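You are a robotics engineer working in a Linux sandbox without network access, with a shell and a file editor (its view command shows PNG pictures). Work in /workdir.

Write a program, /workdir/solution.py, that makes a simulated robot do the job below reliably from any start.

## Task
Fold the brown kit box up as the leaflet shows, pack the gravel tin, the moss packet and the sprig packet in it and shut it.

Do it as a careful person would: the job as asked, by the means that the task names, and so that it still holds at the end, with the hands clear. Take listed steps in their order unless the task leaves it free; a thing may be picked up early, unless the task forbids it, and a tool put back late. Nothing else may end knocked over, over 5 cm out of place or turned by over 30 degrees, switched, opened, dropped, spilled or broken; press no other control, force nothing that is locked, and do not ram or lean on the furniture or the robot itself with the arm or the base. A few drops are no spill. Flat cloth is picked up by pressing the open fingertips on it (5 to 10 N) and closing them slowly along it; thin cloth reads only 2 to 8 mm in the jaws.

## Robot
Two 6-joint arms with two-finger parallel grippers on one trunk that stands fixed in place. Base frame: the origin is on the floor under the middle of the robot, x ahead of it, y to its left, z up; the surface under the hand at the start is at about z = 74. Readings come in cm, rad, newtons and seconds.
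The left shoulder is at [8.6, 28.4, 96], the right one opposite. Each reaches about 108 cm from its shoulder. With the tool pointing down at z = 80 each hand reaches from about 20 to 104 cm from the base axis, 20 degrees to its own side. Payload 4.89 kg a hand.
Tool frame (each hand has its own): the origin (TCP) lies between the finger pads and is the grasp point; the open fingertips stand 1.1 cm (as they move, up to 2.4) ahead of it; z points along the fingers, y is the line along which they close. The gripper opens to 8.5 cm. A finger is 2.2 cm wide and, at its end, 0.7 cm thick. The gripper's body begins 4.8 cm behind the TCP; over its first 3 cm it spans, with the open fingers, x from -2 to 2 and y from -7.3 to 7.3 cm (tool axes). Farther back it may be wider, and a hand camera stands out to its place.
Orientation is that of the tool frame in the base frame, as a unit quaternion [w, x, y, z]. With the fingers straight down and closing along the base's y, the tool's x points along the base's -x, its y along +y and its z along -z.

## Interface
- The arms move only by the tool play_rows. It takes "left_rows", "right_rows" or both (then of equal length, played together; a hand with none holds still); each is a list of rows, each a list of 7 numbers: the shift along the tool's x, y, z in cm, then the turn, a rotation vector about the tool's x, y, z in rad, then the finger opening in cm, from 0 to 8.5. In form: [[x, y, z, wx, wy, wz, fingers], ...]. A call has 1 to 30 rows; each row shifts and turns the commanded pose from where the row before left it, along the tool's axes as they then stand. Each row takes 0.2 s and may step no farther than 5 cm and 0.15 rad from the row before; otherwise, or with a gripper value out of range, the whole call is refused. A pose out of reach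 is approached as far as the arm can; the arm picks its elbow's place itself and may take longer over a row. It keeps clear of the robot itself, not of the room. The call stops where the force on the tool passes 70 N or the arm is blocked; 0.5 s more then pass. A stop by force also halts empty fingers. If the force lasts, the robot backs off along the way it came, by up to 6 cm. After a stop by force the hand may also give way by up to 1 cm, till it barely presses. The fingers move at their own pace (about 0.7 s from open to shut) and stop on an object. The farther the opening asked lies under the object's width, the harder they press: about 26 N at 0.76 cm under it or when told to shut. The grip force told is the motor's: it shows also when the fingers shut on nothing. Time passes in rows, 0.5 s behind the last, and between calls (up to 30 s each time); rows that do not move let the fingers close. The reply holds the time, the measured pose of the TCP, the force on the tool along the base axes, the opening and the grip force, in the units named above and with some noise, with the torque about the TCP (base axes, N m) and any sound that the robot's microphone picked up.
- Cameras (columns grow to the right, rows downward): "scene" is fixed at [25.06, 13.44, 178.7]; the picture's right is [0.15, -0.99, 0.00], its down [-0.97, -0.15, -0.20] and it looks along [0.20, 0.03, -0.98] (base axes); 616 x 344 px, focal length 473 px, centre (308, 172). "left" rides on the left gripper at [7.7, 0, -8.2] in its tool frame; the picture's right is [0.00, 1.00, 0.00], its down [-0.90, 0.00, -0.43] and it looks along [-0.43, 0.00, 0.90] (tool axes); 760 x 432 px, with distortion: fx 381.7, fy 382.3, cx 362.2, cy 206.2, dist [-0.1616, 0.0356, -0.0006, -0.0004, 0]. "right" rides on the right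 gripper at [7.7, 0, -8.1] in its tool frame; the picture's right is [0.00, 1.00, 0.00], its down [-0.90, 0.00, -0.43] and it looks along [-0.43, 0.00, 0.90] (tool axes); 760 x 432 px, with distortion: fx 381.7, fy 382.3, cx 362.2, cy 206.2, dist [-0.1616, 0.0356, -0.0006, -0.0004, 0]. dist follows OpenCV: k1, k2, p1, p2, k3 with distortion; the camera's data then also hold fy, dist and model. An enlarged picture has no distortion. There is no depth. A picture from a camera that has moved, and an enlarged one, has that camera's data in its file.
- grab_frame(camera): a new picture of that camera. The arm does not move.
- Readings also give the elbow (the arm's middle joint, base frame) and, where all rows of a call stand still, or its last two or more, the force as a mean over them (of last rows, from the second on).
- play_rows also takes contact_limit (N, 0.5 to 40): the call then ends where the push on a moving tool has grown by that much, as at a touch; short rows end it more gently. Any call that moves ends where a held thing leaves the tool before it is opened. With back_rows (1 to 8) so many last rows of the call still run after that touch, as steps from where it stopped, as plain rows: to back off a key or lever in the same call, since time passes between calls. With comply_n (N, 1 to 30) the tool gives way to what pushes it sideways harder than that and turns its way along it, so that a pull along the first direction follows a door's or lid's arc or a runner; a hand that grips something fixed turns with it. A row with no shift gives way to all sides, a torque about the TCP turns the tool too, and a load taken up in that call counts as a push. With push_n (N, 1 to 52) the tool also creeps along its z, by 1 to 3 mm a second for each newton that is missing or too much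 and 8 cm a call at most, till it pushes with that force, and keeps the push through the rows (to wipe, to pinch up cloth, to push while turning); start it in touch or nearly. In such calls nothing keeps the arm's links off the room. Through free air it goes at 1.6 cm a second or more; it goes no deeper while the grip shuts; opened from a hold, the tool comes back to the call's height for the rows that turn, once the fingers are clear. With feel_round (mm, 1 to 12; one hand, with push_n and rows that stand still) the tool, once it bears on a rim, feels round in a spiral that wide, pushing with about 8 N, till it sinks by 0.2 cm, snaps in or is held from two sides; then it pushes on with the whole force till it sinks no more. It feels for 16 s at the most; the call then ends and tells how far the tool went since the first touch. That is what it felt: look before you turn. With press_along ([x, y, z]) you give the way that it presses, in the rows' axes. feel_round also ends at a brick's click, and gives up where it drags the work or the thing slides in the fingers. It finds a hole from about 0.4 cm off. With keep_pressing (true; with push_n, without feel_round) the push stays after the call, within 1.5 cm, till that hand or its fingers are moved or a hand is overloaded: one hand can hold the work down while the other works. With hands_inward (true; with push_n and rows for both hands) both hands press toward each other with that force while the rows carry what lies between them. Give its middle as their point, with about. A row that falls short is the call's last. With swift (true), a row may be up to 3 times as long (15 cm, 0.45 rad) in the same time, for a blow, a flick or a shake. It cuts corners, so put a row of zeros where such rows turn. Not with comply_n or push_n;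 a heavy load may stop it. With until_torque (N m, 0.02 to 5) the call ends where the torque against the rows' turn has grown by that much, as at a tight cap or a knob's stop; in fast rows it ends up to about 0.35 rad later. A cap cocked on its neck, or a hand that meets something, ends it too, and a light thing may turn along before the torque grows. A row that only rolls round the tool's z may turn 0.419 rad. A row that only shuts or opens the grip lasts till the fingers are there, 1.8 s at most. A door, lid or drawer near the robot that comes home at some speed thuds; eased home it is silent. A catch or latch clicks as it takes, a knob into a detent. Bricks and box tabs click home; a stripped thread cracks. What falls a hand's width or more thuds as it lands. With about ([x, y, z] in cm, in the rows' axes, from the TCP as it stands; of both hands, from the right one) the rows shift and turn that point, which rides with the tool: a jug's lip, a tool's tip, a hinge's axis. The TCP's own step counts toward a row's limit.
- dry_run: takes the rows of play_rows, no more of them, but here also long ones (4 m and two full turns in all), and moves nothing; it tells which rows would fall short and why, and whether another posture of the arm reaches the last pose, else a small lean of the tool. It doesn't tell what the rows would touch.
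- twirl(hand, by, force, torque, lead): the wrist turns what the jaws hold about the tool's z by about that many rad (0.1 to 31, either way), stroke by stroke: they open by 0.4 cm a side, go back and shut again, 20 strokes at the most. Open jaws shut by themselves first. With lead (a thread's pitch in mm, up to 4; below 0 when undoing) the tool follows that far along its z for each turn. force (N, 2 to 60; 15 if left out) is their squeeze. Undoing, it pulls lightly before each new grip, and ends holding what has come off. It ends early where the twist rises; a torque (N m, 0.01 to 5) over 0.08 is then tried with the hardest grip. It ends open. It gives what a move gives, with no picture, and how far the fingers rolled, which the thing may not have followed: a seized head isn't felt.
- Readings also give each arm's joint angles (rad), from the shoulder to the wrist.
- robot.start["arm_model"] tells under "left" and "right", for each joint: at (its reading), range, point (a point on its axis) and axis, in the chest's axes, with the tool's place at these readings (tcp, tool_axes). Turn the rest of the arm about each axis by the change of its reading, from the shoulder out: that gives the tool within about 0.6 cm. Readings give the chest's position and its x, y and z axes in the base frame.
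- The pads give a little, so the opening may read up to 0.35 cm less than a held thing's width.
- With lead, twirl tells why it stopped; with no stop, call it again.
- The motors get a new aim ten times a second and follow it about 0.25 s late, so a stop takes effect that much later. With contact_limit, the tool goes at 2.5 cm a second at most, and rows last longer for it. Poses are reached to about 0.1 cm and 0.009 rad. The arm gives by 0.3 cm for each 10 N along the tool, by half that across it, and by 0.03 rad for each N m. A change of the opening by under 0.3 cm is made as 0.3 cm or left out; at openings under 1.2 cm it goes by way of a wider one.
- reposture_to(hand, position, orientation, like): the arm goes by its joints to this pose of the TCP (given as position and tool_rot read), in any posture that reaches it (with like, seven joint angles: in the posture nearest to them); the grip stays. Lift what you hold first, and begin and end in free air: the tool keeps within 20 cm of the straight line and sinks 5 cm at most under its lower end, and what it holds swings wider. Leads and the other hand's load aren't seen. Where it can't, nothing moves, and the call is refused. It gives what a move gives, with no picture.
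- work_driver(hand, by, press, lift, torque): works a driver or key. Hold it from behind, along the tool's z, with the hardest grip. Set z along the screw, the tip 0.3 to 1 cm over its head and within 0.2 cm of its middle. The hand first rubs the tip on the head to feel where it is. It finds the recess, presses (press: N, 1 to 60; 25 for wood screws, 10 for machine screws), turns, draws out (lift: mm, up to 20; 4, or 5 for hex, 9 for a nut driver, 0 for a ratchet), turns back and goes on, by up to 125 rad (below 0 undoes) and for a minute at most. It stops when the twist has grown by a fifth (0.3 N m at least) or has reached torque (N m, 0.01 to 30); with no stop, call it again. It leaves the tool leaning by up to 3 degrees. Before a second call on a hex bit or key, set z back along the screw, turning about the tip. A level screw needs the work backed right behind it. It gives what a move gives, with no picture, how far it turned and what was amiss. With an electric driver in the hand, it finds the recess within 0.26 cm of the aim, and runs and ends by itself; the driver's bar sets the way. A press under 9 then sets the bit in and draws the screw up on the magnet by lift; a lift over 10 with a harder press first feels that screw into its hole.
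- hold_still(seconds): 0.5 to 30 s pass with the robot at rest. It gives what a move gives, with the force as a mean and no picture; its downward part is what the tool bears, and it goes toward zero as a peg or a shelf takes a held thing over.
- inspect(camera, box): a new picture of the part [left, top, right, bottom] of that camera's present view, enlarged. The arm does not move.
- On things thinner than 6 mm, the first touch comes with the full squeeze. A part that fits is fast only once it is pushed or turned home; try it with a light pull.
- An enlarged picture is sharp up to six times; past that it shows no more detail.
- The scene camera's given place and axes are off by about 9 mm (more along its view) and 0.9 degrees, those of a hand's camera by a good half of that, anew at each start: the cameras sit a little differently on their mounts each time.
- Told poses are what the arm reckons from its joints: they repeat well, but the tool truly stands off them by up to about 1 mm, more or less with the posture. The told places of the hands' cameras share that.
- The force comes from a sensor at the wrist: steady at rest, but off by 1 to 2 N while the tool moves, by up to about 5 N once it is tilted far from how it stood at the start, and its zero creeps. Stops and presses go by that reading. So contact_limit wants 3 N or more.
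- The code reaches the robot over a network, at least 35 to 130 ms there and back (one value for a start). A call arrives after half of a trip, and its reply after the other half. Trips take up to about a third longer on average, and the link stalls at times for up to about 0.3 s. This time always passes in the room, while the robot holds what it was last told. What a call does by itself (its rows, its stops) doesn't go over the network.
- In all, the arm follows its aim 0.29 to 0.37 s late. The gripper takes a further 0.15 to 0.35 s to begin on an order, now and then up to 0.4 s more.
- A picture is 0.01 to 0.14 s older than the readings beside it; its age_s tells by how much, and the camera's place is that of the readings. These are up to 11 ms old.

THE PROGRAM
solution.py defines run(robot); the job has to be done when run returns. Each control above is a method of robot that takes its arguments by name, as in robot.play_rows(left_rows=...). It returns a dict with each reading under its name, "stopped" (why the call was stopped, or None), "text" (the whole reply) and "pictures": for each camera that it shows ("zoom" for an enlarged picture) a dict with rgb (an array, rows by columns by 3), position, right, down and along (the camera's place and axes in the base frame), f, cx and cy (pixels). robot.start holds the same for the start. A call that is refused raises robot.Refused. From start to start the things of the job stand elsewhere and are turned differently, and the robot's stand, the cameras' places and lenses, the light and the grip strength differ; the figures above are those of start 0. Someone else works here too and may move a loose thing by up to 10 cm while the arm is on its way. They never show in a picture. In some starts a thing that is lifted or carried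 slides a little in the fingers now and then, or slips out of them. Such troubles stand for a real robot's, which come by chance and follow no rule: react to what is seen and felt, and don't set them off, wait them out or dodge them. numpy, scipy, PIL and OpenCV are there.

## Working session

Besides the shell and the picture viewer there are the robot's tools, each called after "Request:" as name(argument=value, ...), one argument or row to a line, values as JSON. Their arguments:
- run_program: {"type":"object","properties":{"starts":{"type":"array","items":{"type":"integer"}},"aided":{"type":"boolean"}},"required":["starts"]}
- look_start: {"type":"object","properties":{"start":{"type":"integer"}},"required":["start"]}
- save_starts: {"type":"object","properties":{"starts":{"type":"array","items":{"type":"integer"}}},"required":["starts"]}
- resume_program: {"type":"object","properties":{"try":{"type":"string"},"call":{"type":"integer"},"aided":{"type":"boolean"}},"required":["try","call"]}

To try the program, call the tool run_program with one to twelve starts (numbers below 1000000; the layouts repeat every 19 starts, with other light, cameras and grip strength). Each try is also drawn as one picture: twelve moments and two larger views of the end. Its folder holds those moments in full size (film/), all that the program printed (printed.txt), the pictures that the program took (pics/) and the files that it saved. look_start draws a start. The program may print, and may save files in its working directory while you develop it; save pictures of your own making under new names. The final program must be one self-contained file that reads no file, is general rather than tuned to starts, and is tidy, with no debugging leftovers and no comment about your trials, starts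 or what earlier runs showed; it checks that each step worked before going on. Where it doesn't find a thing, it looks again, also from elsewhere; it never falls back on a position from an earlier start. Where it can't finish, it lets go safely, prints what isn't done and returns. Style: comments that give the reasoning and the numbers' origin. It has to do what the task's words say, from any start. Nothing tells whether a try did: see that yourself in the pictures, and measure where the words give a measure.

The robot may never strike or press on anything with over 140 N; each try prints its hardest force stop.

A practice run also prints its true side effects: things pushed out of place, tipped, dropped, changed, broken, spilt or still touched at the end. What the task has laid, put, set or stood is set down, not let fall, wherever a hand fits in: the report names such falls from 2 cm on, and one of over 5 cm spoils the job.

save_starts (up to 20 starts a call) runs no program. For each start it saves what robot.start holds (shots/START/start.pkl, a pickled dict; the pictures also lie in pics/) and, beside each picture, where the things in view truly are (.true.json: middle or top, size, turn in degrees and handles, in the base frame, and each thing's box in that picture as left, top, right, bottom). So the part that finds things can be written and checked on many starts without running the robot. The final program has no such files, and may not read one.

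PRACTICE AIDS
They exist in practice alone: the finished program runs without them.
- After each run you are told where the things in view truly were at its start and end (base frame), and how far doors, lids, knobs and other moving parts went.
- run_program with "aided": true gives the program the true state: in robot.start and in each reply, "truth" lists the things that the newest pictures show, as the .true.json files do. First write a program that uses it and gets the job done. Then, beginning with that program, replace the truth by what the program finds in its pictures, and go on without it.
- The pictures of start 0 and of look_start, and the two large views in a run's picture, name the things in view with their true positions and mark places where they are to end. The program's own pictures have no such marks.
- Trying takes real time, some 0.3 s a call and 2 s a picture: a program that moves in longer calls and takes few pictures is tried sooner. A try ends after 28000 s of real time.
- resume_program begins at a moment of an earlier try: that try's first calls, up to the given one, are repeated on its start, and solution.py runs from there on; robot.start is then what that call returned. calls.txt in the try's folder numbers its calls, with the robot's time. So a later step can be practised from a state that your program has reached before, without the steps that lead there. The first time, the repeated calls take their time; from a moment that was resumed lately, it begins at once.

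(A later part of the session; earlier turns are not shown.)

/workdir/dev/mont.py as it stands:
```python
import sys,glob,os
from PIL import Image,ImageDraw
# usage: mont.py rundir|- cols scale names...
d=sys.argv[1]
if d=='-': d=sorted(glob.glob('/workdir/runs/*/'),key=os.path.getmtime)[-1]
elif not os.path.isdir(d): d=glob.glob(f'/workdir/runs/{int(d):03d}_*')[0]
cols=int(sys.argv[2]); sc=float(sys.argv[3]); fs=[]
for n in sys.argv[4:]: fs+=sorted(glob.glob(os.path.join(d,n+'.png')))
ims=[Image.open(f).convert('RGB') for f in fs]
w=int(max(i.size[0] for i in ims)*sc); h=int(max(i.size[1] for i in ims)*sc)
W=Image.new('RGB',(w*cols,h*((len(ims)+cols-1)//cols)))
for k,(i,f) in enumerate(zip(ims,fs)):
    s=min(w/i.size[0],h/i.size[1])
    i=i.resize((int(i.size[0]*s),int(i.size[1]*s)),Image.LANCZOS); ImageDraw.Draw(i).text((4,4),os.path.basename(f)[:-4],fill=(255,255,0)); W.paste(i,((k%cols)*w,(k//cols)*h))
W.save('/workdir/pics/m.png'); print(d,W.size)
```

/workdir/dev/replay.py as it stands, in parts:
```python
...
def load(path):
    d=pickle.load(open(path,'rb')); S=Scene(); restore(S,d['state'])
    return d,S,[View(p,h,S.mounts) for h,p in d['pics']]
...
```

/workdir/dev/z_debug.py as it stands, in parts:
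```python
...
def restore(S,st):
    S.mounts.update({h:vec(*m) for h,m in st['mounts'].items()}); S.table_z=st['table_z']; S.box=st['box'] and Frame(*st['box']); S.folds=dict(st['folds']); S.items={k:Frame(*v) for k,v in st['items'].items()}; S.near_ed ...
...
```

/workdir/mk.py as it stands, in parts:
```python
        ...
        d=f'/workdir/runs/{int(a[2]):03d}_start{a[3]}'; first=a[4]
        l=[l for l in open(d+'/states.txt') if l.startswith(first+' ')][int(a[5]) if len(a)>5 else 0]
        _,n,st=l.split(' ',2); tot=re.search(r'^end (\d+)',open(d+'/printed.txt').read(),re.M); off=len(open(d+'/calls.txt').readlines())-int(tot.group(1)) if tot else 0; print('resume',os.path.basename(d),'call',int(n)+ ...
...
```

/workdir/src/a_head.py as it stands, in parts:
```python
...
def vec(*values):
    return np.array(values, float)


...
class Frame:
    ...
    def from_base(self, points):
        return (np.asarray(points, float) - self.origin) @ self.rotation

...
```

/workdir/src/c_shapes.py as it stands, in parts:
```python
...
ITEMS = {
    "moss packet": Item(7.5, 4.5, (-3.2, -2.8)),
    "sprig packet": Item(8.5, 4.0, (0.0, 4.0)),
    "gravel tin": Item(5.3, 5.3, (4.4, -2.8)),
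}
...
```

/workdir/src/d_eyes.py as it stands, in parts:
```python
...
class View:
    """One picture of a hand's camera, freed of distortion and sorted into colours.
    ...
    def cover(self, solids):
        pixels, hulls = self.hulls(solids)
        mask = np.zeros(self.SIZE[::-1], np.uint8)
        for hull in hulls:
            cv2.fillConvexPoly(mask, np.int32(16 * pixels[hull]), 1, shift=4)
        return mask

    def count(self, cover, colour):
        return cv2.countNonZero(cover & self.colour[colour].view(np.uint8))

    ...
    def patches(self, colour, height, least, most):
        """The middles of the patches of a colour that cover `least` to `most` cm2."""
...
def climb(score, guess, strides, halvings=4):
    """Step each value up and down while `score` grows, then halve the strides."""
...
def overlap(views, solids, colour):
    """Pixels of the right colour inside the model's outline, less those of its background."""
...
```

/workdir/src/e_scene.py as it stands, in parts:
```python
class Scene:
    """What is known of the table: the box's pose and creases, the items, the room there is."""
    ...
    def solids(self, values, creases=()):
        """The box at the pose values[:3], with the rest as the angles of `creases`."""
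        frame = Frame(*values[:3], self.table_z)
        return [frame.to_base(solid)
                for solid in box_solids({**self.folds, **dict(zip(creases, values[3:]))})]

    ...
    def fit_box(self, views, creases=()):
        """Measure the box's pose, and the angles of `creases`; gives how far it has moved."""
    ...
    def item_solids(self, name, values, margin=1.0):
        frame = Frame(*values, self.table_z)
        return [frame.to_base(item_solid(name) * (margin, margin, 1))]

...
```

View /workdir/pics/m.png

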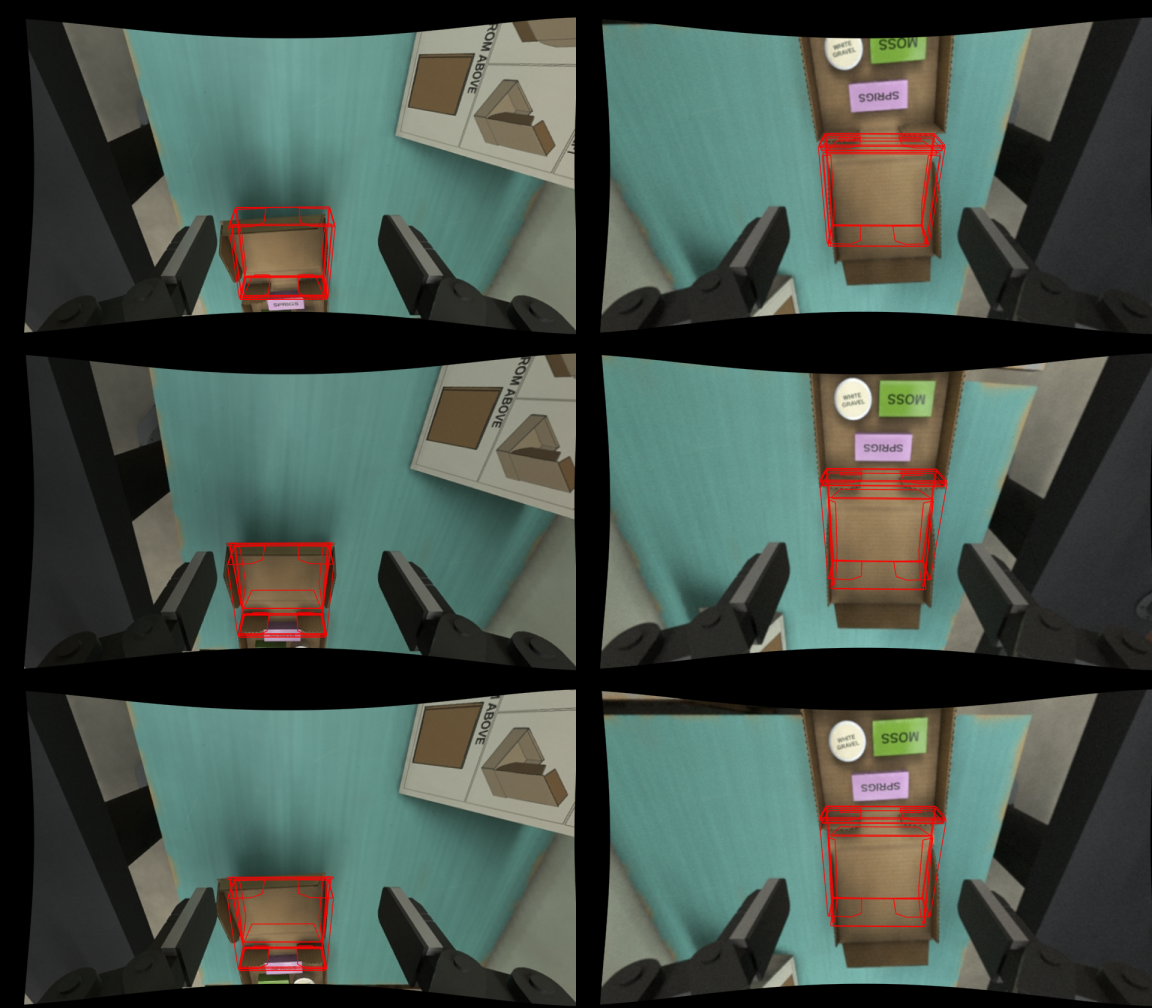

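```bash
cd /workdir && awk '/^== pack/{p=1} /^== draw/{p=0} p' runs/073_start5/log.txt | grep -nE 'find_item gravel|STOP|fit_box' | cut -c1-150 | head -60; ls runs/073_start5/pics | tail -60 | tr '\n' ' '; cat runs/073_start5/printed.txt
```

```text
4:   #21 fit_box [46.67 22.57 -0.4 ] z74.00 err [-0.06  0.03 -0.12] 
9:   #24 find_item gravel tin [ 48.88 -10.48   0.  ] err [  1.08   0.32 -29.  ] 
23:   #27 find_item gravel tin [ 48.88 -10.48   0.  ] err [  1.08   0.32 -29.  ] 
26:   #28 fit_box [46.65 22.56 -0.43] z74.00 err [-0.08  0.02 -0.15] 
31:   #31 find_item gravel tin [ 48.88 -10.48   0.  ] err [  1.08   0.32 -29.  ] 
45:   #34 find_item gravel tin [67.6  -1.63  0.  ] err [ 19.8    9.17 -29.  ] 
48:   #35 fit_box [46.66 22.56 -0.41] z74.00 err [-0.08  0.02 -0.13] 
53:   #38 find_item gravel tin [67.58 -0.04  0.  ] err [ 19.78  10.76 -29.  ] 
56: 235   465 play r[ 21.05 -22.46   5.36] w7.80 F[0 0 0] STOP touch
65:   #41 find_item gravel tin [67.62 -0.17  0.  ] err [ 19.82  10.63 -29.  ] 
68:   #42 fit_box [46.65 22.57 -0.41] z74.00 err [-0.08  0.03 -0.13] 
73:   #45 find_item gravel tin [67.62 -0.21  0.  ] err [ 19.82  10.59 -29.  ] 
76: 252   488 play r[ 21.1  -22.59   5.34] w7.80 F[0 1 0] STOP touch
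85:   #48 find_item gravel tin [67.69 -0.24  0.  ] err [ 19.89  10.56 -29.  ] 
88:   #49 fit_box [46.65 22.57 -0.41] z74.00 err [-0.09  0.03 -0.13] 
93:   #52 find_item gravel tin [67.72 -0.25  0.  ] err [ 19.92  10.55 -29.  ] 
96: 269   510 play r[ 21.24 -22.69   5.46] w7.80 F[1 0 0] STOP touch
105:   #55 find_item gravel tin [67.78 -0.25  0.  ] err [ 19.98  10.55 -29.  ] 
108:   #56 fit_box [46.67 22.54 -0.42] z74.00 err [-0.07  0.   -0.14] 
113:   #59 find_item gravel tin [67.78 -0.27  0.  ] err [ 19.98  10.53 -29.  ] 
116: 286   536 play r[ 21.29 -22.12   7.26] w0.00 F[0 1 0] STOP touch
124:   #62 find_item gravel tin [67.83 -0.29  0.  ] err [ 20.03  10.51 -29.  ] 
127: 295   549 play r[ 21.31 -22.67   5.27] w7.85 F[1 1 0] STOP touch
136:   #65 find_item gravel tin [68.02 -0.34  0.  ] err [ 20.22  10.46 -29.  ] 
139:   #66 fit_box [46.67 22.57 -0.42] z74.00 err [-0.07  0.03 -0.14] 
144:   #69 find_item gravel tin [68.06 -0.32  0.  ] err [ 20.26  10.48 -29.  ] 
147: 312   571 play r[ 21.52 -22.73   5.33] w7.85 F[0 1 0] STOP touch
156:   #72 find_item gravel tin [68.27 -0.41  0.  ] err [ 20.47  10.39 -29.  ] 
159:   #73 fit_box [46.67 22.56 -0.4 ] z74.00 err [-0.07  0.02 -0.12] 
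164:   #76 find_item gravel tin [68.29 -0.36  0.  ] err [ 20.49  10.44 -29.  ] 
167: 329   594 play r[ 21.77 -22.79   5.47] w7.85 F[0 1 0] STOP touch
176:   #79 find_item gravel tin [68.36 -0.39  0.  ] err [ 20.56  10.41 -29.  ] 
184:   #80 fit_box [46.66 22.52 -0.4 ] z74.00 err [-0.08 -0.01 -0.12] back wall=33/32.7 lid=-1/-1.4 
188:   #81 fit_box [46.66 22.52 -0.41] z74.00 err [-0.07 -0.02 -0.13] 
193:   #84 find_item gravel tin [68.33 -0.4   0.  ] err [ 20.53  10.4  -29.  ] 
196: 354   625 play r[ 21.76 -22.75   5.2 ] w7.85 F[0 0 0] STOP touch
205:   #87 find_item gravel tin [68.61 -0.44  0.  ] err [ 20.81  10.36 -29.  ] 
208:   #88 fit_box [46.66 22.53 -0.41] z74.00 err [-0.07 -0.01 -0.13] 
213:   #91 find_item gravel tin [68.56 -0.47  0.  ] err [ 20.76  10.33 -29.  ] 
216: 371   647 play r[ 22.11 -22.82   5.62] w7.85 F[0 1 0] STOP touch
225:   #94 find_item gravel tin [68.66 -0.47  0.  ] err [ 20.86  10.33 -29.  ] 
228:   #95 fit_box [46.67 22.53 -0.41] z74.00 err [-0.07 -0.01 -0.13] 
233:   #98 find_item gravel tin [68.69 -0.47  0.  ] err [ 20.89  10.33 -29.  ] 
236: 388   669 play r[ 22.18 -22.81   5.51] w7.85 F[0 1 0] STOP touch
245:   #101 find_item gravel tin [68.82 -0.54  0.  ] err [ 21.02  10.26 -29.  ] 
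248:   #102 fit_box [46.66 22.53 -0.43] z74.00 err [-0.08 -0.01 -0.15] 
253:   #105 find_item gravel tin [68.78 -0.49  0.  ] err [ 20.98  10.31 -29.  ] 
256: 405   694 play r[ 22.37 -22.39   7.32] w0.00 F[0 1 0] STOP touch
264:   #108 find_item gravel tin [68.8  -0.57  0.  ] err [ 21.    10.23 -29.  ] 
267: 414   708 play r[ 22.29 -22.84   5.41] w7.85 F[0 0 0] STOP touch
276:   #111 find_item gravel tin [68.92 -0.54  0.  ] err [ 21.12  10.26 -29.  ] 
279:   #112 fit_box [46.66 22.53 -0.41] z74.00 err [-0.08 -0.   -0.13] 
284:   #115 find_item gravel tin [68.94 -0.5   0.  ] err [ 21.14  10.3  -29.  ] 
287: 431   731 play r[ 22.4  -22.88   5.61] w7.85 F[0 0 0] STOP touch
296:   #118 find_item gravel tin [69.11 -0.57  0.  ] err [ 21.31  10.23 -29.  ] 
299:   #119 fit_box [46.66 22.53 -0.43] z74.00 err [-0.08 -0.01 -0.15] 
304:   #122 find_item gravel tin [69.11 -0.6   0.  ] err [ 21.31  10.2  -29.  ] 
307: 448   755 play r[ 22.69 -22.95   5.68] w7.85 F[1 1 0] STOP touch
316:   #125 find_item gravel tin [69.23 -0.6   0.  ] err [ 21.43  10.2  -29.  ] 
324:   #126 fit_box [46.66 22.6  -0.43] z74.00 err [-0.08  0.06 -0.15] back wall=33/32.7 lid=-1/-1.4 
491_right.json 491_right.png 494_right.json 494_right.png 504_right.json 504_right.png 511_left.json 511_left.png 512_right.json 512_right.png 516_left.json 516_left.png 517_right.json 517_right.png 520_right.json 520_right.png 530_right.json 530_right.png 533_right.json 533_right.png 536_right.json 536_right.png 539_right.json 539_right.png 542_left.json 542_left.png 543_right.json 543_right.png 546_right.json 546_right.png 559_right.json 559_right.png 562_left.json 562_left.png 563_right.json 563_right.png 574_left.json 574_left.png 575_right.json 575_right.png 585_left.json 585_left.png 600_left.json 600_left.png 612_left.json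 612_left.png 625_left.json 625_left.png 630_left.json 630_left.png 631_right.json 631_right.png 668_left.json 668_left.png 669_right.json 669_right.png 676_left.json 676_left.png 677_right.json 677_right.png Trying again: a finger has landed on something beside the gravel tin
Trying again: a finger has landed on something beside the gravel tin
Trying again: a finger has landed on something beside the gravel tin
Trying again: a finger has landed on something beside the gravel tin
Trying again: a finger has landed on something beside the gravel tin
Trying again: a finger has landed on something beside the gravel tin
Trouble in pack: the gravel tin does not get into the box
Trying again: a finger has landed on something beside the gravel tin
Trying again: a finger has landed on something beside the gravel tin
Trying again: a finger has landed on something beside the gravel tin
Trying again: a finger has landed on something beside the gravel tin
Trying again: a finger has landed on something beside the gravel tin
Trying again: a finger has landed on something beside the gravel tin
Trouble in pack: the gravel tin does not get into the box
Trying again: a finger has landed on something beside the gravel tin
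The box is folded, packed and shut.
end 621 calls 1091 s sim, 637 s real  NS=90 FS=90 NFE=90 FFE=90 NBE=90 FBE=90 FW=90 WT=94 IW=86 BW=88 LID=93 NW=90 FWG=90 FL=85
```

```bash
cd /workdir && ls runs/073_start5/pics/*.png | sed 's/.*\///' | tr '\n' ' ' | cut -c1-900; cat runs/073_start5/pics/$(ls runs/073_start5/pics | grep right.json | sed -n 30p); python3 dev/mont.py runs/073_start5 3 0.55 'pics/2[5-8]?_right'
```

```text
000_left.png 000_right.png 000_scene.png 003_left.png 004_right.png 008_left.png 009_right.png 013_left.png 014_right.png 017_left.png 018_right.png 036_left.png 037_right.png 041_left.png 042_right.png 046_left.png 047_right.png 050_left.png 051_right.png 055_left.png 056_right.png 060_left.png 061_right.png 065_right.png 087_right.png 102_right.png 111_right.png 120_right.png 125_left.png 140_left.png 148_left.png 154_right.png 201_left.png 202_right.png 223_left.png 224_right.png 227_left.png 228_right.png 231_right.png 244_right.png 247_left.png 248_right.png 251_right.png 264_right.png 267_left.png 268_right.png 272_right.png 282_right.png 285_left.png 286_right.png 289_right.png 300_right.png 303_left.png 304_right.png 307_right.png 318_right.png 321_left.png 322_right.png 325_right.png 335_right.png 345_right.png 348_left.png 349_right.png 353_right.png 363_right.png 366_left.png 
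{"position": [59.93, -0.07, 97.23], "right": [-0.0011, 1.0, -0.0054], "down": [0.905, 0.0033, 0.4253], "along": [0.4253, -0.0043, -0.905], "f": 381.7, "cx": 362.2, "cy": 206.2, "fy": 382.3, "dist": [-0.1616, 0.0356, -0.0006, -0.0004, 0], "model": "radial", "age_s": 0.049}runs/073_start5 (1254, 711)
```

View /workdir/pics/m.png

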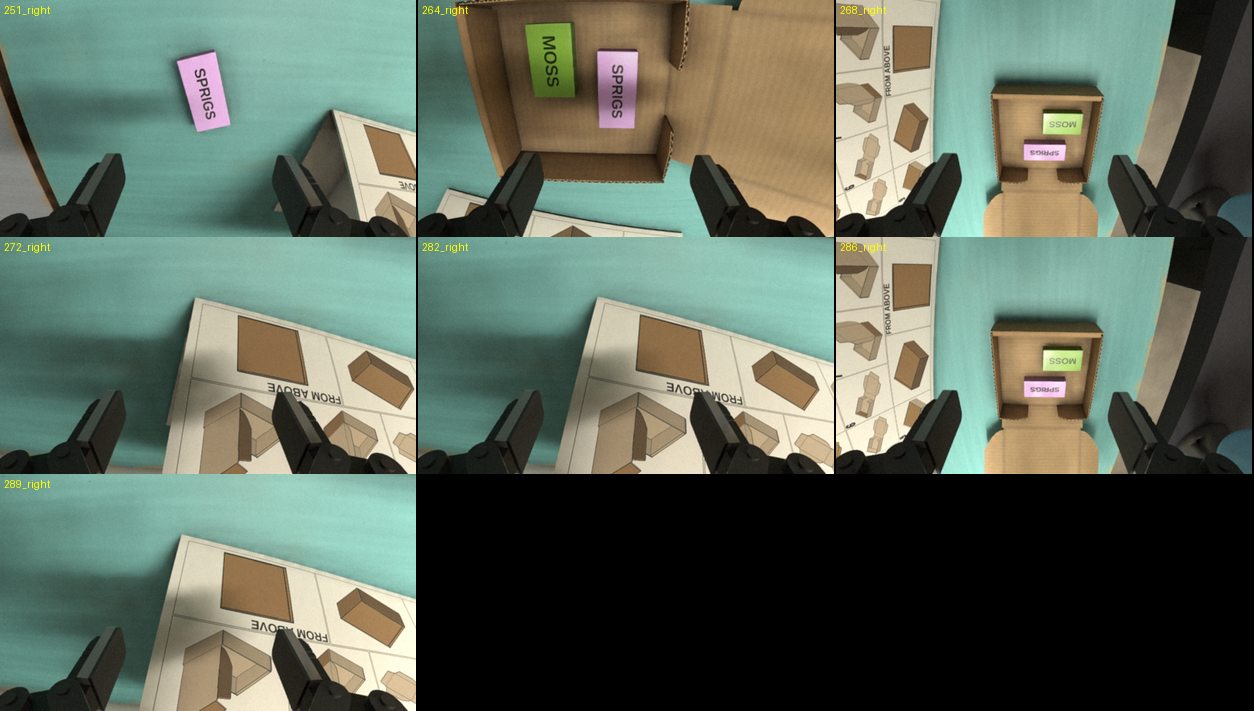

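```bash
cd /workdir && ls shots | tr '\n' ' '; ls shots/5 shots/5/pics; python3 -c "
import json,glob
d=json.load(open(glob.glob('shots/5/**/*scene.true.json',recursive=True)[0]));print(type(d)); 
t=d if isinstance(d,list) else d['things']
for x in t:
  if 'kit box ' not in x['name']: print(x)
" | cut -c1-250; nproc; ls runs | wc -l; ls runs/*/f*find_item.pkl | sed 's/\/f.*//' | uniq -c
```

```text
0 1 10 11 12 13 14 15 16 17 18 2 3 4 5 6 7 8 9 shots/5:
pics
start.pkl

shots/5/pics:
000_left.json
000_left.png
000_left.true.json
000_right.json
000_right.png
000_right.true.json
000_scene.json
000_scene.png
000_scene.true.json
<class 'dict'>
{'name': 'brown kit box', 'centre': [47.5, 17.7, 74.1], 'size': [18.3, 19.3, 0.3], 'yaw': -1.0, 'tilt': 0, 'foot_top_z': [74.0, 74.3], 'box': [252, 154, 337, 233]}
{'name': 'gravel tin', 'centre': [47.8, -10.8, 75.0], 'size': [5.3, 5.3, 2.0], 'yaw': -151.0, 'tilt': 0, 'foot_top_z': [74.0, 76.0], 'box': [374, 222, 393, 241]}
{'name': 'moss packet', 'centre': [35.1, -12.2, 75.0], 'size': [7.5, 4.5, 2.0], 'yaw': 57.0, 'tilt': 0, 'foot_top_z': [74.0, 76.0], 'box': [356, 257, 385, 289]}
{'name': 'sprig packet', 'centre': [62.3, -18.6, 75.0], 'size': [8.5, 4.0, 2.0], 'yaw': 15.0, 'tilt': 0, 'foot_top_z': [74.0, 76.0], 'box': [418, 185, 436, 216]}
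{'name': 'leaflet', 'centre': [78.4, 16.1, 87.3], 'size': [42.0, 19.3, 26.5], 'yaw': -103.0, 'tilt': 0, 'foot_top_z': [74.0, 100.5], 'box': [275, 14, 425, 172]}
2
95
      3 runs/053_start0
      3 runs/053_start14
      3 runs/053_start8
      3 runs/056_start0
      3 runs/056_start14
      3 runs/056_start8
      3 runs/059_start0
      3 runs/060_start0
     18 runs/063_start0
     15 runs/064_start0
     96 runs/065_start0
     24 runs/066_start0
     15 runs/067_start1
      3 runs/067_start15
     48 runs/067_start9
```

```bash
cd /workdir && cat > dev/cand.py <<'E'
exec(open('dev/replay.py').read())
import json,os
from PIL import Image
def cands(S,v,name):
    score=lambda values: overlap([v],S.item_solids(name,values),name)
    is_round=name=='gravel tin'
    for x,y in v.patches(name,S.table_z+2,8,80):
        st=max([(x,y,a) for a in ((0,) if is_round else (0,45,90,135))],key=score)
        b=climb(score,st,(1,1,0 if is_round else 16),halvings=3)[0]
        ins=v.cover(S.item_solids(name,b)); ring=v.cover(S.item_solids(name,b,1.5))&(1-ins)
        if ins.sum()>400 and ring.any():
            yield b,v.count(ins,name)/ins.sum(),sum(v.count(ring,o) for o in v.colour if o!=name)/ring.sum(),v.count(ring,name)/ring.sum(),int(ins.sum())
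out=[]
for rd in sys.argv[1:]:
    s=int(rd.split('start')[1]); T={x['name']:x for x in json.load(open(f'shots/{s}/pics/000_scene.true.json'))['things']}
    L=[l for l in open(rd+'/states.txt') if l.startswith('pack ')]
    st=eval(L[0].split(' ',2)[2]); S=Scene(); restore(S,st)
    fs=sorted(glob.glob(rd+'/pics/*_right.png'))+sorted(glob.glob(rd+'/pics/00[3-9]_left.png'))
    for f in fs:
        p=json.load(open(f[:-3]+'json')); p['rgb']=np.array(Image.open(f).convert('RGB'))
        v=View(p,'left' if 'left' in f else 'right',S.mounts)
        for name in ITEMS:
            for b,i,r,own,n in cands(S,v,name):
                d=np.hypot(*(b[:2]-T[name]['centre'][:2])); d2=np.abs(S.box.from_base((*b[:2],0))[:2]).max()
                d3=np.hypot(b[0]-S.box.x,b[1]+8)
                out.append((f,name,b,i,r,own,n,d,d2,d3))
pickle.dump(out,open('/tmp/cand.pkl','wb'))
E
time python3 dev/cand.py runs/073_start{1,2,3,4,5,15}; cat > /tmp/a.py <<'E'
import pickle,numpy as np
np.set_printoptions(precision=1,suppress=True)
o=pickle.load(open('/tmp/cand.pkl','rb'))
for name in ('gravel tin','moss packet','sprig packet'):
    T=[x for x in o if x[1]==name and (x[7]<3 or x[8]<8 or x[9]<8)]; F=[x for x in o if x[1]==name and not (x[7]<3 or x[8]<8 or x[9]<8)]
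    print(name,len(T),len(F))
    for x in sorted(T,key=lambda x:min(x[3],x[4]))[:14]: print(' T',x[0][9:].replace('/pics',''),x[2],*(f'{v:.2f}' for v in x[3:6]),x[6])
    print(' pct',np.percentile([x[3] for x in T],[10,25,50,75])*100,np.percentile([x[4] for x in T],[10,25,50,75])*100)
    for x in sorted(F,key=lambda x:-min(x[3],x[4]))[:8]: print(' F',x[0][9:].replace('/pics',''),x[2],*(f'{v:.2f}' for v in x[3:6]),x[6])
E
python3 /tmp/a.py
```

```text
gravel tin 100 772
 T start15/060_right.png [61.4 25.3  0. ] 0.00 1.00 0.00 2555
 T start4/056_right.png [35.  -7.3  0. ] 0.26 0.31 0.21 4506
 T start15/079_right.png [ 43.6 -21.5   0. ] 0.26 0.45 0.00 2787
 T start15/014_right.png [ 44.1 -19.3   0. ] 0.33 0.62 0.04 7066
 T start3/057_right.png [43.6 -7.1  0. ] 0.33 0.98 0.01 4159
 T start1/150_right.png [37.5 -7.7  0. ] 0.35 0.48 0.02 7638
 T start2/008_left.png [ 53.7 -37.3   0. ] 0.36 0.46 0.00 1534
 T start1/003_left.png [37.4 -8.   0. ] 0.36 0.90 0.01 1617
 T start1/062_right.png [37.5 -7.5  0. ] 0.37 0.55 0.01 7441
 T start1/058_right.png [27.4 -6.4  0. ] 0.39 0.38 0.13 4505
 T start5/559_right.png [43.6 20.   0. ] 0.39 0.59 0.01 9804
 T start1/099_right.png [27.3 -5.8  0. ] 0.41 0.63 0.05 10116
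 T start1/084_right.png [27.3 -5.6  0. ] 0.42 0.67 0.02 10496
 T start5/536_right.png [42.2 20.2  0. ] 0.44 0.92 0.03 2051
 pct [39.3 56.5 79.5 88. ] [57.4 76.  93.7 99.4]
 F start15/475_right.png [ 59.6 -30.6   0. ] 1.00 0.92 0.02 3241
 F start15/470_right.png [ 59.6 -30.6   0. ] 1.00 0.91 0.02 3177
 F start15/457_right.png [ 59.6 -30.6   0. ] 1.00 0.91 0.02 3228
 F start3/444_right.png [ 51.3 -30.5   0. ] 0.90 0.94 0.00 1207
 F start15/452_right.png [ 59.6 -30.6   0. ] 1.00 0.90 0.02 3220
 F start15/487_right.png [ 59.6 -30.6   0. ] 1.00 0.90 0.02 3255
 F start3/410_right.png [ 51.4 -30.5   0. ] 0.89 0.93 0.01 1216
 F start3/427_right.png [ 51.4 -30.5   0. ] 0.89 0.93 0.01 1214
moss packet 115 31
 T start3/039_right.png [42.3 -6.6 -4. ] 0.22 0.99 0.00 5641
 T start3/043_right.png [ 42.4  -6.8 175. ] 0.25 1.00 0.00 4850
 T start1/040_right.png [ 38.1  -8.5 126. ] 0.25 0.99 0.00 5866
 T start2/304_right.png [41.3 19.   4. ] 0.28 0.63 0.00 13778
 T start5/559_right.png [43.2 19.9  0. ] 0.31 0.71 0.00 15787
 T start2/421_right.png [43.7 -1.  90. ] 0.37 0.90 0.08 2433
 T start5/669_right.png [45.9 -0.6 90. ] 0.37 0.90 0.09 2526
 T start5/677_right.png [45.9 -0.4 90. ] 0.37 0.89 0.09 2530
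 T start2/412_right.png [43.8 -1.1 90. ] 0.38 0.91 0.07 2518
 T start3/282_right.png [44.1 19.3  4. ] 0.38 0.69 0.00 15550
 T start4/399_right.png [48.9 -0.9 90. ] 0.39 0.90 0.08 2587
 T start4/391_right.png [48.9 -1.  90. ] 0.39 0.91 0.07 2609
 T start5/536_right.png [43.4 20.1  0. ] 0.41 1.00 0.00 3128
 T start1/392_right.png [43.5 -0.8 90. ] 0.43 0.90 0.09 2547
 pct [39.6 62.8 76.5 94.3] [76.4 93.6 98.  98.8]
 F start15/311_right.png [ 61.1 -32.9 110. ] 0.97 0.99 0.01 9841
 F start15/263_right.png [ 61.1 -33.  110. ] 0.97 0.99 0.01 9914
 F start15/260_right.png [ 61.1 -32.9 110. ] 0.96 0.98 0.01 10251
 F start15/470_right.png [ 52. -31.   4.] 0.98 0.96 0.01 5112
 F start3/423_right.png [ 43.9 -31.3   4. ] 0.95 0.95 0.00 2034
 F start3/406_right.png [ 43.9 -31.3   4. ] 0.95 0.95 0.01 2034
 F start3/440_right.png [ 43.9 -31.3   4. ] 0.95 0.95 0.01 2042
 F start15/475_right.png [ 52. -31.   4.] 0.98 0.94 0.01 5195
sprig packet 130 27
 T start5/061_right.png [ 62.6 -18.1  26. ] 0.34 0.19 0.01 5042
 T start3/057_right.png [ 63.6  -6.8 171. ] 0.25 0.66 0.01 7300
 T start4/107_right.png [ 55.8  -5.9 151. ] 0.26 0.53 0.00 12817
 T start2/084_right.png [ 59.5 -15.1  54. ] 0.36 0.27 0.00 5492
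 T start4/116_right.png [ 55.9  -6.  151. ] 0.28 0.52 0.01 12703
 T start4/082_right.png [ 56.  -6. 151.] 0.28 0.53 0.01 12874
 T start4/098_right.png [ 56.   -5.8 155. ] 0.30 0.56 0.00 13659
 T start2/263_right.png [ 59.3 -14.9  59. ] 0.48 0.37 0.00 7255
 T start15/060_right.png [ 71.6 -23.3 159. ] 0.43 0.47 0.00 4932
 T start15/304_right.png [55.5 26.2  0. ] 0.45 0.62 0.00 13705
 T start1/058_right.png [ 56.6 -13.7  90. ] 0.59 0.47 0.00 5070
 T start5/231_right.png [ 62.6 -18.4  16. ] 0.48 0.68 0.00 4388
 T start3/269_right.png [47.2 25.4 29. ] 0.49 0.91 0.01 5338
 T start5/559_right.png [46.5 26.9  0. ] 0.50 0.65 0.00 14063
 pct [50.7 75.9 86.5 91.6] [60.1 85.3 92.7 95.6]
 F start15/487_right.png [ 54.4 -24.1   4. ] 0.93 0.90 0.00 4389
 F start15/440_right.png [ 54.3 -24.3   4. ] 0.96 0.90 0.01 4578
 F start15/435_right.png [ 54.3 -24.3   4. ] 0.96 0.89 0.01 4557
 F start15/475_right.png [ 54.3 -24.1   4. ] 0.93 0.89 0.00 4374
 F start15/457_right.png [ 54.3 -24.1   4. ] 0.94 0.89 0.01 4363
 F start15/452_right.png [ 54.3 -24.1   4. ] 0.94 0.89 0.01 4351
 F start15/470_right.png [ 54.3 -24.1   4. ] 0.94 0.89 0.01 4307
 F start15/479_right.png [ 54.4 -24.5   4. ] 0.89 0.89 0.00 1808
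real	0m18.653s
user	0m18.450s
sys	0m1.228s
```

```bash
cd /workdir && cat > /tmp/a.py <<'E'
import pickle,numpy as np,json
np.set_printoptions(precision=1,suppress=True)
o=pickle.load(open('/tmp/cand.pkl','rb'))
for name in ('gravel tin','moss packet','sprig packet'):
    F=[x for x in o if x[1]==name and not (x[7]<3 or x[8]<8 or x[9]<8) and not (x[2][1]<-22 and ('start15' in x[0] or 'start3' in x[0]))]
    print(name)
    for x in sorted(F,key=lambda x:-min(x[3],x[4]))[:22:2 if name[0]=='g' else 7]: print(' F',x[0][9:].replace('/pics',''),x[2],*(f'{v:.2f}' for v in x[3:6]),x[6])
    T=[]
    for x in o:
        if x[1]==name and (x[7]<3 or x[8]<8):
            p=json.load(open(x[0][:-3]+'json')); k=int(x[0][-13:-10]) if 'right' in x[0] else 0
            if abs(p['position'][2]-97.2)<1 and abs(p['position'][0]+7.7-x[2][0])<3 and abs(p['position'][1]-x[2][1])<3: T.append(x)
    print(' T hover',' '.join(f'{x[3]:.2f}/{x[4]:.2f}' for x in T))
    for s in (1,2,3,4,5,15):
        T=[x for x in o if x[1]==name and x[7]<3 and f'start{s}/' in x[0] and int(x[0].split('/')[-1][:3])<11]
        print('  survey',s,' '.join(f'{x[3]:.2f}/{x[4]:.2f}' for x in T))
E
python3 /tmp/a.py; awk '/^== pack/{p=1} /^== draw/{p=0} p' runs/073_start15/log.txt | grep -E 'moss|play' | cut -c1-150 | head -40
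```

```text
gravel tin
 F start15/465_right.png [77.8 32.1  0. ] 0.78 0.71 0.25 940
 F start5/008_left.png [75.4 35.9  0. ] 0.74 0.71 0.25 823
 F start5/003_left.png [75.1 35.6  0. ] 0.77 0.70 0.24 1099
 F start4/008_left.png [78.6 38.2  0. ] 0.70 0.69 0.20 796
 F start15/009_right.png [77.9 32.   0. ] 0.79 0.68 0.28 950
 F start15/008_left.png [78.2 31.8  0. ] 0.86 0.66 0.28 781
 F start1/003_left.png [68.  53.1  0. ] 0.63 0.80 0.17 1134
 F start15/397_right.png [98.5  5.7  0. ] 0.75 0.62 0.31 1824
 F start3/048_right.png [88.4 28.7  0. ] 0.79 0.59 0.33 2252
 F start15/440_right.png [98.6  5.6  0. ] 0.75 0.58 0.31 1820
 F start5/300_right.png [67.6 -0.2  0. ] 1.00 0.58 0.40 6716
 T hover 0.88/1.00 0.92/0.97 0.87/1.00 0.90/0.97 0.89/1.00 0.94/0.95 0.89/1.00 0.91/0.98 0.89/0.99 0.89/0.99 0.92/0.98 0.89/1.00 0.84/0.92
  survey 1 0.89/1.00 0.66/1.00 0.50/0.49
  survey 2 0.83/1.00 0.78/1.00 0.36/0.46
  survey 3 1.00/0.95 0.90/0.83 0.70/1.00 0.77/1.00
  survey 4 0.96/0.99 0.85/1.00 0.69/1.00 0.76/1.00
  survey 5 0.88/1.00 0.82/0.98 0.64/1.00 0.71/1.00
  survey 15 0.99/0.97 0.91/0.99 0.89/0.98 0.47/0.49 0.70/1.00
moss packet
 T hover 0.97/0.98 0.98/0.98 0.95/0.99 0.96/0.99 0.97/0.98 0.98/0.96 0.97/0.98 0.98/0.98 0.97/0.99 0.97/0.98 0.97/0.98 0.96/0.97
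  survey 1 0.95/0.99 0.85/0.99 0.44/0.99 0.88/1.00
  survey 2 0.94/0.99 0.97/0.95
  survey 3 0.95/0.98 0.87/0.99 0.65/0.99 0.94/0.99
  survey 4 0.98/0.98 0.94/0.99 0.96/0.99 0.95/0.98 0.94/0.99
  survey 5 0.99/0.95 0.45/0.84 0.48/1.00
  survey 15 0.95/0.99 0.94/0.98 0.94/0.99 0.46/0.44 0.95/0.97
sprig packet
 T hover 0.91/0.99 0.95/0.91 0.94/0.97 0.94/0.94 0.97/0.96 0.97/0.91 0.91/0.96 0.93/0.93 0.96/0.96 0.96/0.93 0.97/0.96 0.95/0.93
  survey 1 0.78/0.60 0.93/0.95 0.90/0.99 0.89/0.97 0.89/0.98
  survey 2 0.92/0.94 0.90/0.96 0.91/0.96 0.88/0.98 0.90/0.97
  survey 3 0.94/0.95 0.92/0.92 0.89/0.95 0.90/0.97 0.90/0.97
  survey 4 0.76/0.80 0.92/0.95 0.91/0.94 0.90/0.96 0.90/0.94
  survey 5 0.98/0.94 0.90/0.96 0.90/0.93 0.89/0.90 0.88/0.98
  survey 15 0.92/0.97 0.93/0.92 0.89/0.96 0.82/0.70 0.88/0.97
 203   424 play l[ 1.98 28.04 27.99] w8.53 F[1 0 0] r[  2.04 -13.95  27.99] w8.53 F[ 0  0 -1]
 207   429 play r[  5.94 -46.92  14.06] w8.53 F[ 0  0 -1]
   #22 find_item moss packet [ 61.66 -25.22 -62.  ] err [ 0.16 -0.12  0.  ] 
 210   432 play r[  6.   -47.68   7.96] w7.04 F[0 0 0]
 212   437 play r[  6.02 -47.65   0.78] w7.04 F[-1  0  0]
 213   439 play r[  6.03 -47.65   0.03] w0.00 F[-1  0  0]
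 214   440 play r[  6.03 -47.65   0.77] w0.00 F[-1 -1 -1]
 216   443 play r[  6.01 -47.64   0.81] w3.00 F[-1  0 -1]
 217   444 play r[  5.96 -47.66   8.8 ] w3.00 F[ 0  0 -1]
 218   446 play r[  5.95 -47.65  26.03] w3.00 F[ 0  0 -1]
 219   448 play r[  6.06 -47.61  14.02] w8.53 F[-1  0  0]
   #25 find_item moss packet [ 60.98 -32.87 -69.  ] err [ 0.18 -0.07  0.  ] 
 222   451 play r[  5.26 -55.24  14.03] w8.53 F[-1  0 -1]
   #28 find_item moss packet [ 61.02 -32.9  -69.  ] err [ 0.22 -0.1   0.  ] 
 225   455 play l[ 1.98 27.99 28.  ] w8.53 F[0 0 0] r[  1.77 -14.08  28.12] w8.53 F[ 0  1 -1]
 229   460 play r[ 16.16 -45.99  14.08] w8.53 F[0 1 0]
   #32 find_item moss packet [ 61.02 -32.9  -69.  ] err [ 0.22 -0.1   0.  ] 
 232   462 play r[ 15.94 -46.02   8.02] w6.52 F[0 0 0]
 234   467 play r[ 16.02 -46.07   0.83] w6.52 F[0 0 0]
 235   470 play r[ 16.03 -46.06   0.37] w3.92 F[-1  0  0]
 236   470 play r[ 16.   -46.06   0.76] w3.92 F[ 0  0 -1]
 237   476 play r[-0.18  3.92  3.88] w3.92 F[-1  0 -1]
 238   478 play r[-0.14  3.87  0.73] w3.92 F[-1  0  0]
 239   480 play r[-0.14  3.87  0.87] w5.00 F[-1  0  0]
 240   481 play r[-0.15  3.85  9.87] w5.00 F[-1  0 -1]
 241   483 play r[-0.11  3.89 13.85] w8.48 F[ 0  0 -1]
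   #35 find_item moss packet [ 61.02 -32.9  -69.  ] err [ 0.22 -0.1   0.  ] 
 244   487 play l[ 1.97 28.02 27.98] w8.53 F[1 0 1] r[  1.94 -14.01  28.06] w8.48 F[-1  1  0]
 248   492 play r[-10.94 -40.53  14.1 ] w8.48 F[ 0  1 -1]
   #39 find_item moss packet [ 61.02 -32.9  -69.  ] err [ 0.22 -0.1   0.  ] 
 251   495 play r[-11.13 -41.26   7.95] w7.80 F[0 0 0]
 253   499 play r[-11.19 -41.28   0.71] w7.80 F[0 1 0]
 254   502 play r[-11.17 -41.28   0.09] w5.24 F[-1  1  0]
 255   503 play r[-11.17 -41.27   0.75] w5.24 F[ 0  0 -1]
 256   507 play r[ 4.67 -2.88  3.83] w5.24 F[-1  0 -1]
 257   510 play r[ 4.67 -2.9   0.71] w5.24 F[-1  0 -1]
 258   511 play r[ 4.68 -2.9   0.95] w6.36 F[-1  0 -1]
 259   512 play r[ 4.66 -2.91  9.97] w6.36 F[-1  0 -1]
 260   514 play r[ 4.66 -2.91 13.83] w8.53 F[-1  0 -1]
   #42 find_item moss packet [ 61.02 -32.9  -69.  ] err [ 0.22 -0.1   0.  ] 
```

```bash
cd /workdir && cat > /tmp/a.py <<'E'
import pickle,numpy as np
o=pickle.load(open('/tmp/cand.pkl','rb'))
F=[x for x in o if x[1]=='gravel tin' and not (x[7]<3 or x[8]<8 or x[9]<8) and not (x[2][1]<-22 and ('start15' in x[0] or 'start3' in x[0]))]
for x in sorted(F,key=lambda x:-min(x[3],x[4]-2*x[5]))[:6]: print(x[0][9:],np.round(x[2]),np.round(x[3:7],2))
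E
python3 /tmp/a.py
cat > /tmp/b.py <<'E'
exec(open('dev/replay.py').read())
fs=sorted(glob.glob('runs/06[3-9]*/f*fit_box.pkl')+glob.glob('runs/07*/f*fit_box.pkl'))
print(len(fs)); R=[]
for f in fs:
    d,S,V=load(f)
    if d['tb'] is None: continue
    err=''
    try: S.fit_box(V,*d['args'])
    except Trouble: err='FAIL'
    b=S.box; sol=S.solids((b.x,b.y,b.yaw)); n=m=c=0
    for v in V:
        cov=v.cover(sol); inner=cv2.dilate(cov,np.ones((13,13))); band=cv2.dilate(cov,np.ones((51,51)))&(1-inner)
        n+=v.count(band,'card'); m+=v.count(band,'table'); c+=v.count(cov,'card')
    R.append((n/max(n+m,1),n/max(c,1),f[5:],err,np.round(vec(b.x,b.y,b.yaw)-d['tb'],1),d['args']))
R.sort(key=lambda r:-r[0])
for r in R[:45]: print(f'{r[0]:.2f} {r[1]:.3f}',*r[2:])
print(np.percentile([r[0] for r in R],[25,50,75]))
E
time python3 /tmp/b.py
```

```text
start1/pics/003_left.png [68. 53.  0.] [6.300e-01 8.000e-01 1.700e-01 1.134e+03]
start5/pics/009_right.png [ 35. -11.   0.] [7.300e-01 6.600e-01 1.100e-01 1.805e+03]
start2/pics/041_right.png [63. 38.  0.] [5.60e-01 7.10e-01 1.40e-01 2.22e+03]
start2/pics/061_right.png [63. 38.  0.] [5.500e-01 6.800e-01 1.300e-01 2.116e+03]
start2/pics/037_right.png [63. 38.  0.] [5.600e-01 6.800e-01 1.300e-01 2.151e+03]
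start5/pics/008_left.png [ 34. -13.   0.] [3.60e-01 9.60e-01 0.00e+00 2.18e+03]
110
0.36 0.204 073_start15/f065_fit_box.pkl FAIL [ 0.  18.2 -6.6] (['back wall', 'lid'],)
0.36 0.201 073_start15/f066_fit_box.pkl FAIL [ 0.  18.2 -6.6] (['back wall', 'lid'],)
0.36 0.201 073_start15/f063_fit_box.pkl FAIL [ 0.  18.2 -6.6] (['back wall', 'lid'],)
0.36 0.200 073_start15/f062_fit_box.pkl FAIL [ 0.  18.2 -6.6] (['back wall', 'lid'],)
0.36 0.200 073_start15/f068_fit_box.pkl FAIL [ 0.  18.2 -6.6] (['back wall', 'lid'],)
0.33 0.193 073_start15/f060_fit_box.pkl FAIL [-0.5 20.2 -3.5] (['back wall', 'lid'],)
0.33 0.191 073_start15/f059_fit_box.pkl FAIL [-0.5 20.2 -3.5] (['back wall', 'lid'],)
0.33 0.186 073_start3/f048_fit_box.pkl FAIL [-0.6 20.4 -4.2] (['back wall', 'lid'],)
0.29 0.149 073_start3/f056_fit_box.pkl FAIL [-0.6 18.1 -3.5] (['back wall', 'lid'],)
0.29 0.147 073_start3/f058_fit_box.pkl FAIL [-0.6 18.1 -3.5] (['back wall', 'lid'],)
0.29 0.145 073_start3/f055_fit_box.pkl FAIL [-0.6 18.1 -3.5] (['back wall', 'lid'],)
0.29 0.144 073_start3/f053_fit_box.pkl FAIL [-0.6 17.8 -3.5] (['back wall', 'lid'],)
0.28 0.143 073_start3/f052_fit_box.pkl FAIL [-0.6 17.8 -3.5] (['back wall', 'lid'],)
0.24 0.118 073_start3/f050_fit_box.pkl FAIL [-1.2 18.   0.1] (['back wall', 'lid'],)
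0.10 0.024 067_start15/f020_fit_box.pkl  [-0.1 -0.1  0.2] ((),)
0.09 0.011 067_start15/f006_fit_box.pkl  [-0.8 -0.3  0. ] ((),)
0.08 0.036 066_start0/f033_fit_box.pkl  [-0.2  0.2 -0.7] (['back wall', 'lid'],)
0.08 0.036 063_start0/f029_fit_box.pkl  [-0.1  0.2 -0.4] (['back wall', 'lid'],)
0.08 0.017 067_start9/f012_fit_box.pkl  [-0.  -0.  -0.1] (['near side'],)
0.08 0.031 067_start15/f021_fit_box.pkl FAIL [ 0.  -0.2  0.5] ((),)
0.08 0.017 067_start15/f011_fit_box.pkl  [-0.1 -0.1  0.1] ((),)
0.07 0.016 067_start9/f013_fit_box.pkl  [-0. -0.  0.] (['far front ear'],)
0.07 0.016 067_start9/f014_fit_box.pkl  [ 0.  -0.1 -0.1] (['near front ear'],)
0.07 0.016 067_start9/f009_fit_box.pkl  [-0. -0.  0.] ((),)
0.07 0.031 067_start9/f083_fit_box.pkl  [-0.  0. -0.] (['back wall', 'lid'],)
0.07 0.016 067_start15/f014_fit_box.pkl  [-0.1 -0.1  0.2] (['near side'],)
0.07 0.015 067_start9/f010_fit_box.pkl  [-0.  -0.1  0. ] (['far side'],)
0.07 0.016 067_start15/f015_fit_box.pkl  [-0.  -0.1  0.1] (['far front ear'],)
0.07 0.014 067_start9/f011_fit_box.pkl  [ 0.  -0.   0.1] (['near side'],)
0.07 0.027 071_start15/f003_fit_box.pkl FAIL [-0.1  0.1 -1. ] ((),)
0.07 0.015 067_start15/f017_fit_box.pkl  [-0.3  0.1 -0.5] ((),)
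0.07 0.015 067_start15/f013_fit_box.pkl  [-0.  -0.1  0.2] (['near side'],)
0.06 0.014 067_start15/f012_fit_box.pkl  [-0.  -0.1  0.2] (['far side'],)
0.06 0.025 071_start15/f002_fit_box.pkl FAIL [-0.1  0.1 -1. ] ((),)
0.06 0.026 067_start15/f022_fit_box.pkl FAIL [ 0.  -0.2  0.5] ((),)
0.06 0.014 067_start15/f016_fit_box.pkl  [-0.  -0.1 -0. ] (['near front ear'],)
0.06 0.010 067_start15/f009_fit_box.pkl  [-0.5  0.   0.1] ((),)
0.06 0.010 067_start15/f008_fit_box.pkl  [-0.7  0.1 -0.4] ((),)
0.05 0.016 066_start0/f034_fit_box.pkl  [-0.1  0.9 -0.3] (['back wall', 'lid'],)
0.05 0.008 067_start15/f007_fit_box.pkl  [-0.5  0.  -0. ] ((),)
0.05 0.012 067_start15/f019_fit_box.pkl  [-0.   0.1  0. ] (['near back ear'],)
0.04 0.011 063_start0/f001_fit_box.pkl  [-0.2  0.  -0.2] ((),)
0.04 0.007 067_start9/f007_fit_box.pkl  [-0.2 -0.9 -0.1] ((),)
0.04 0.009 067_start9/f018_fit_box.pkl  [-0.1 -0.1  0.2] ((),)
0.04 0.009 064_start0/f001_fit_box.pkl  [-0.2  0.  -0.2] ((),)
[0.   0.01 0.07]
real	0m16.402s
user	0m16.530s
sys	0m0.499s
```

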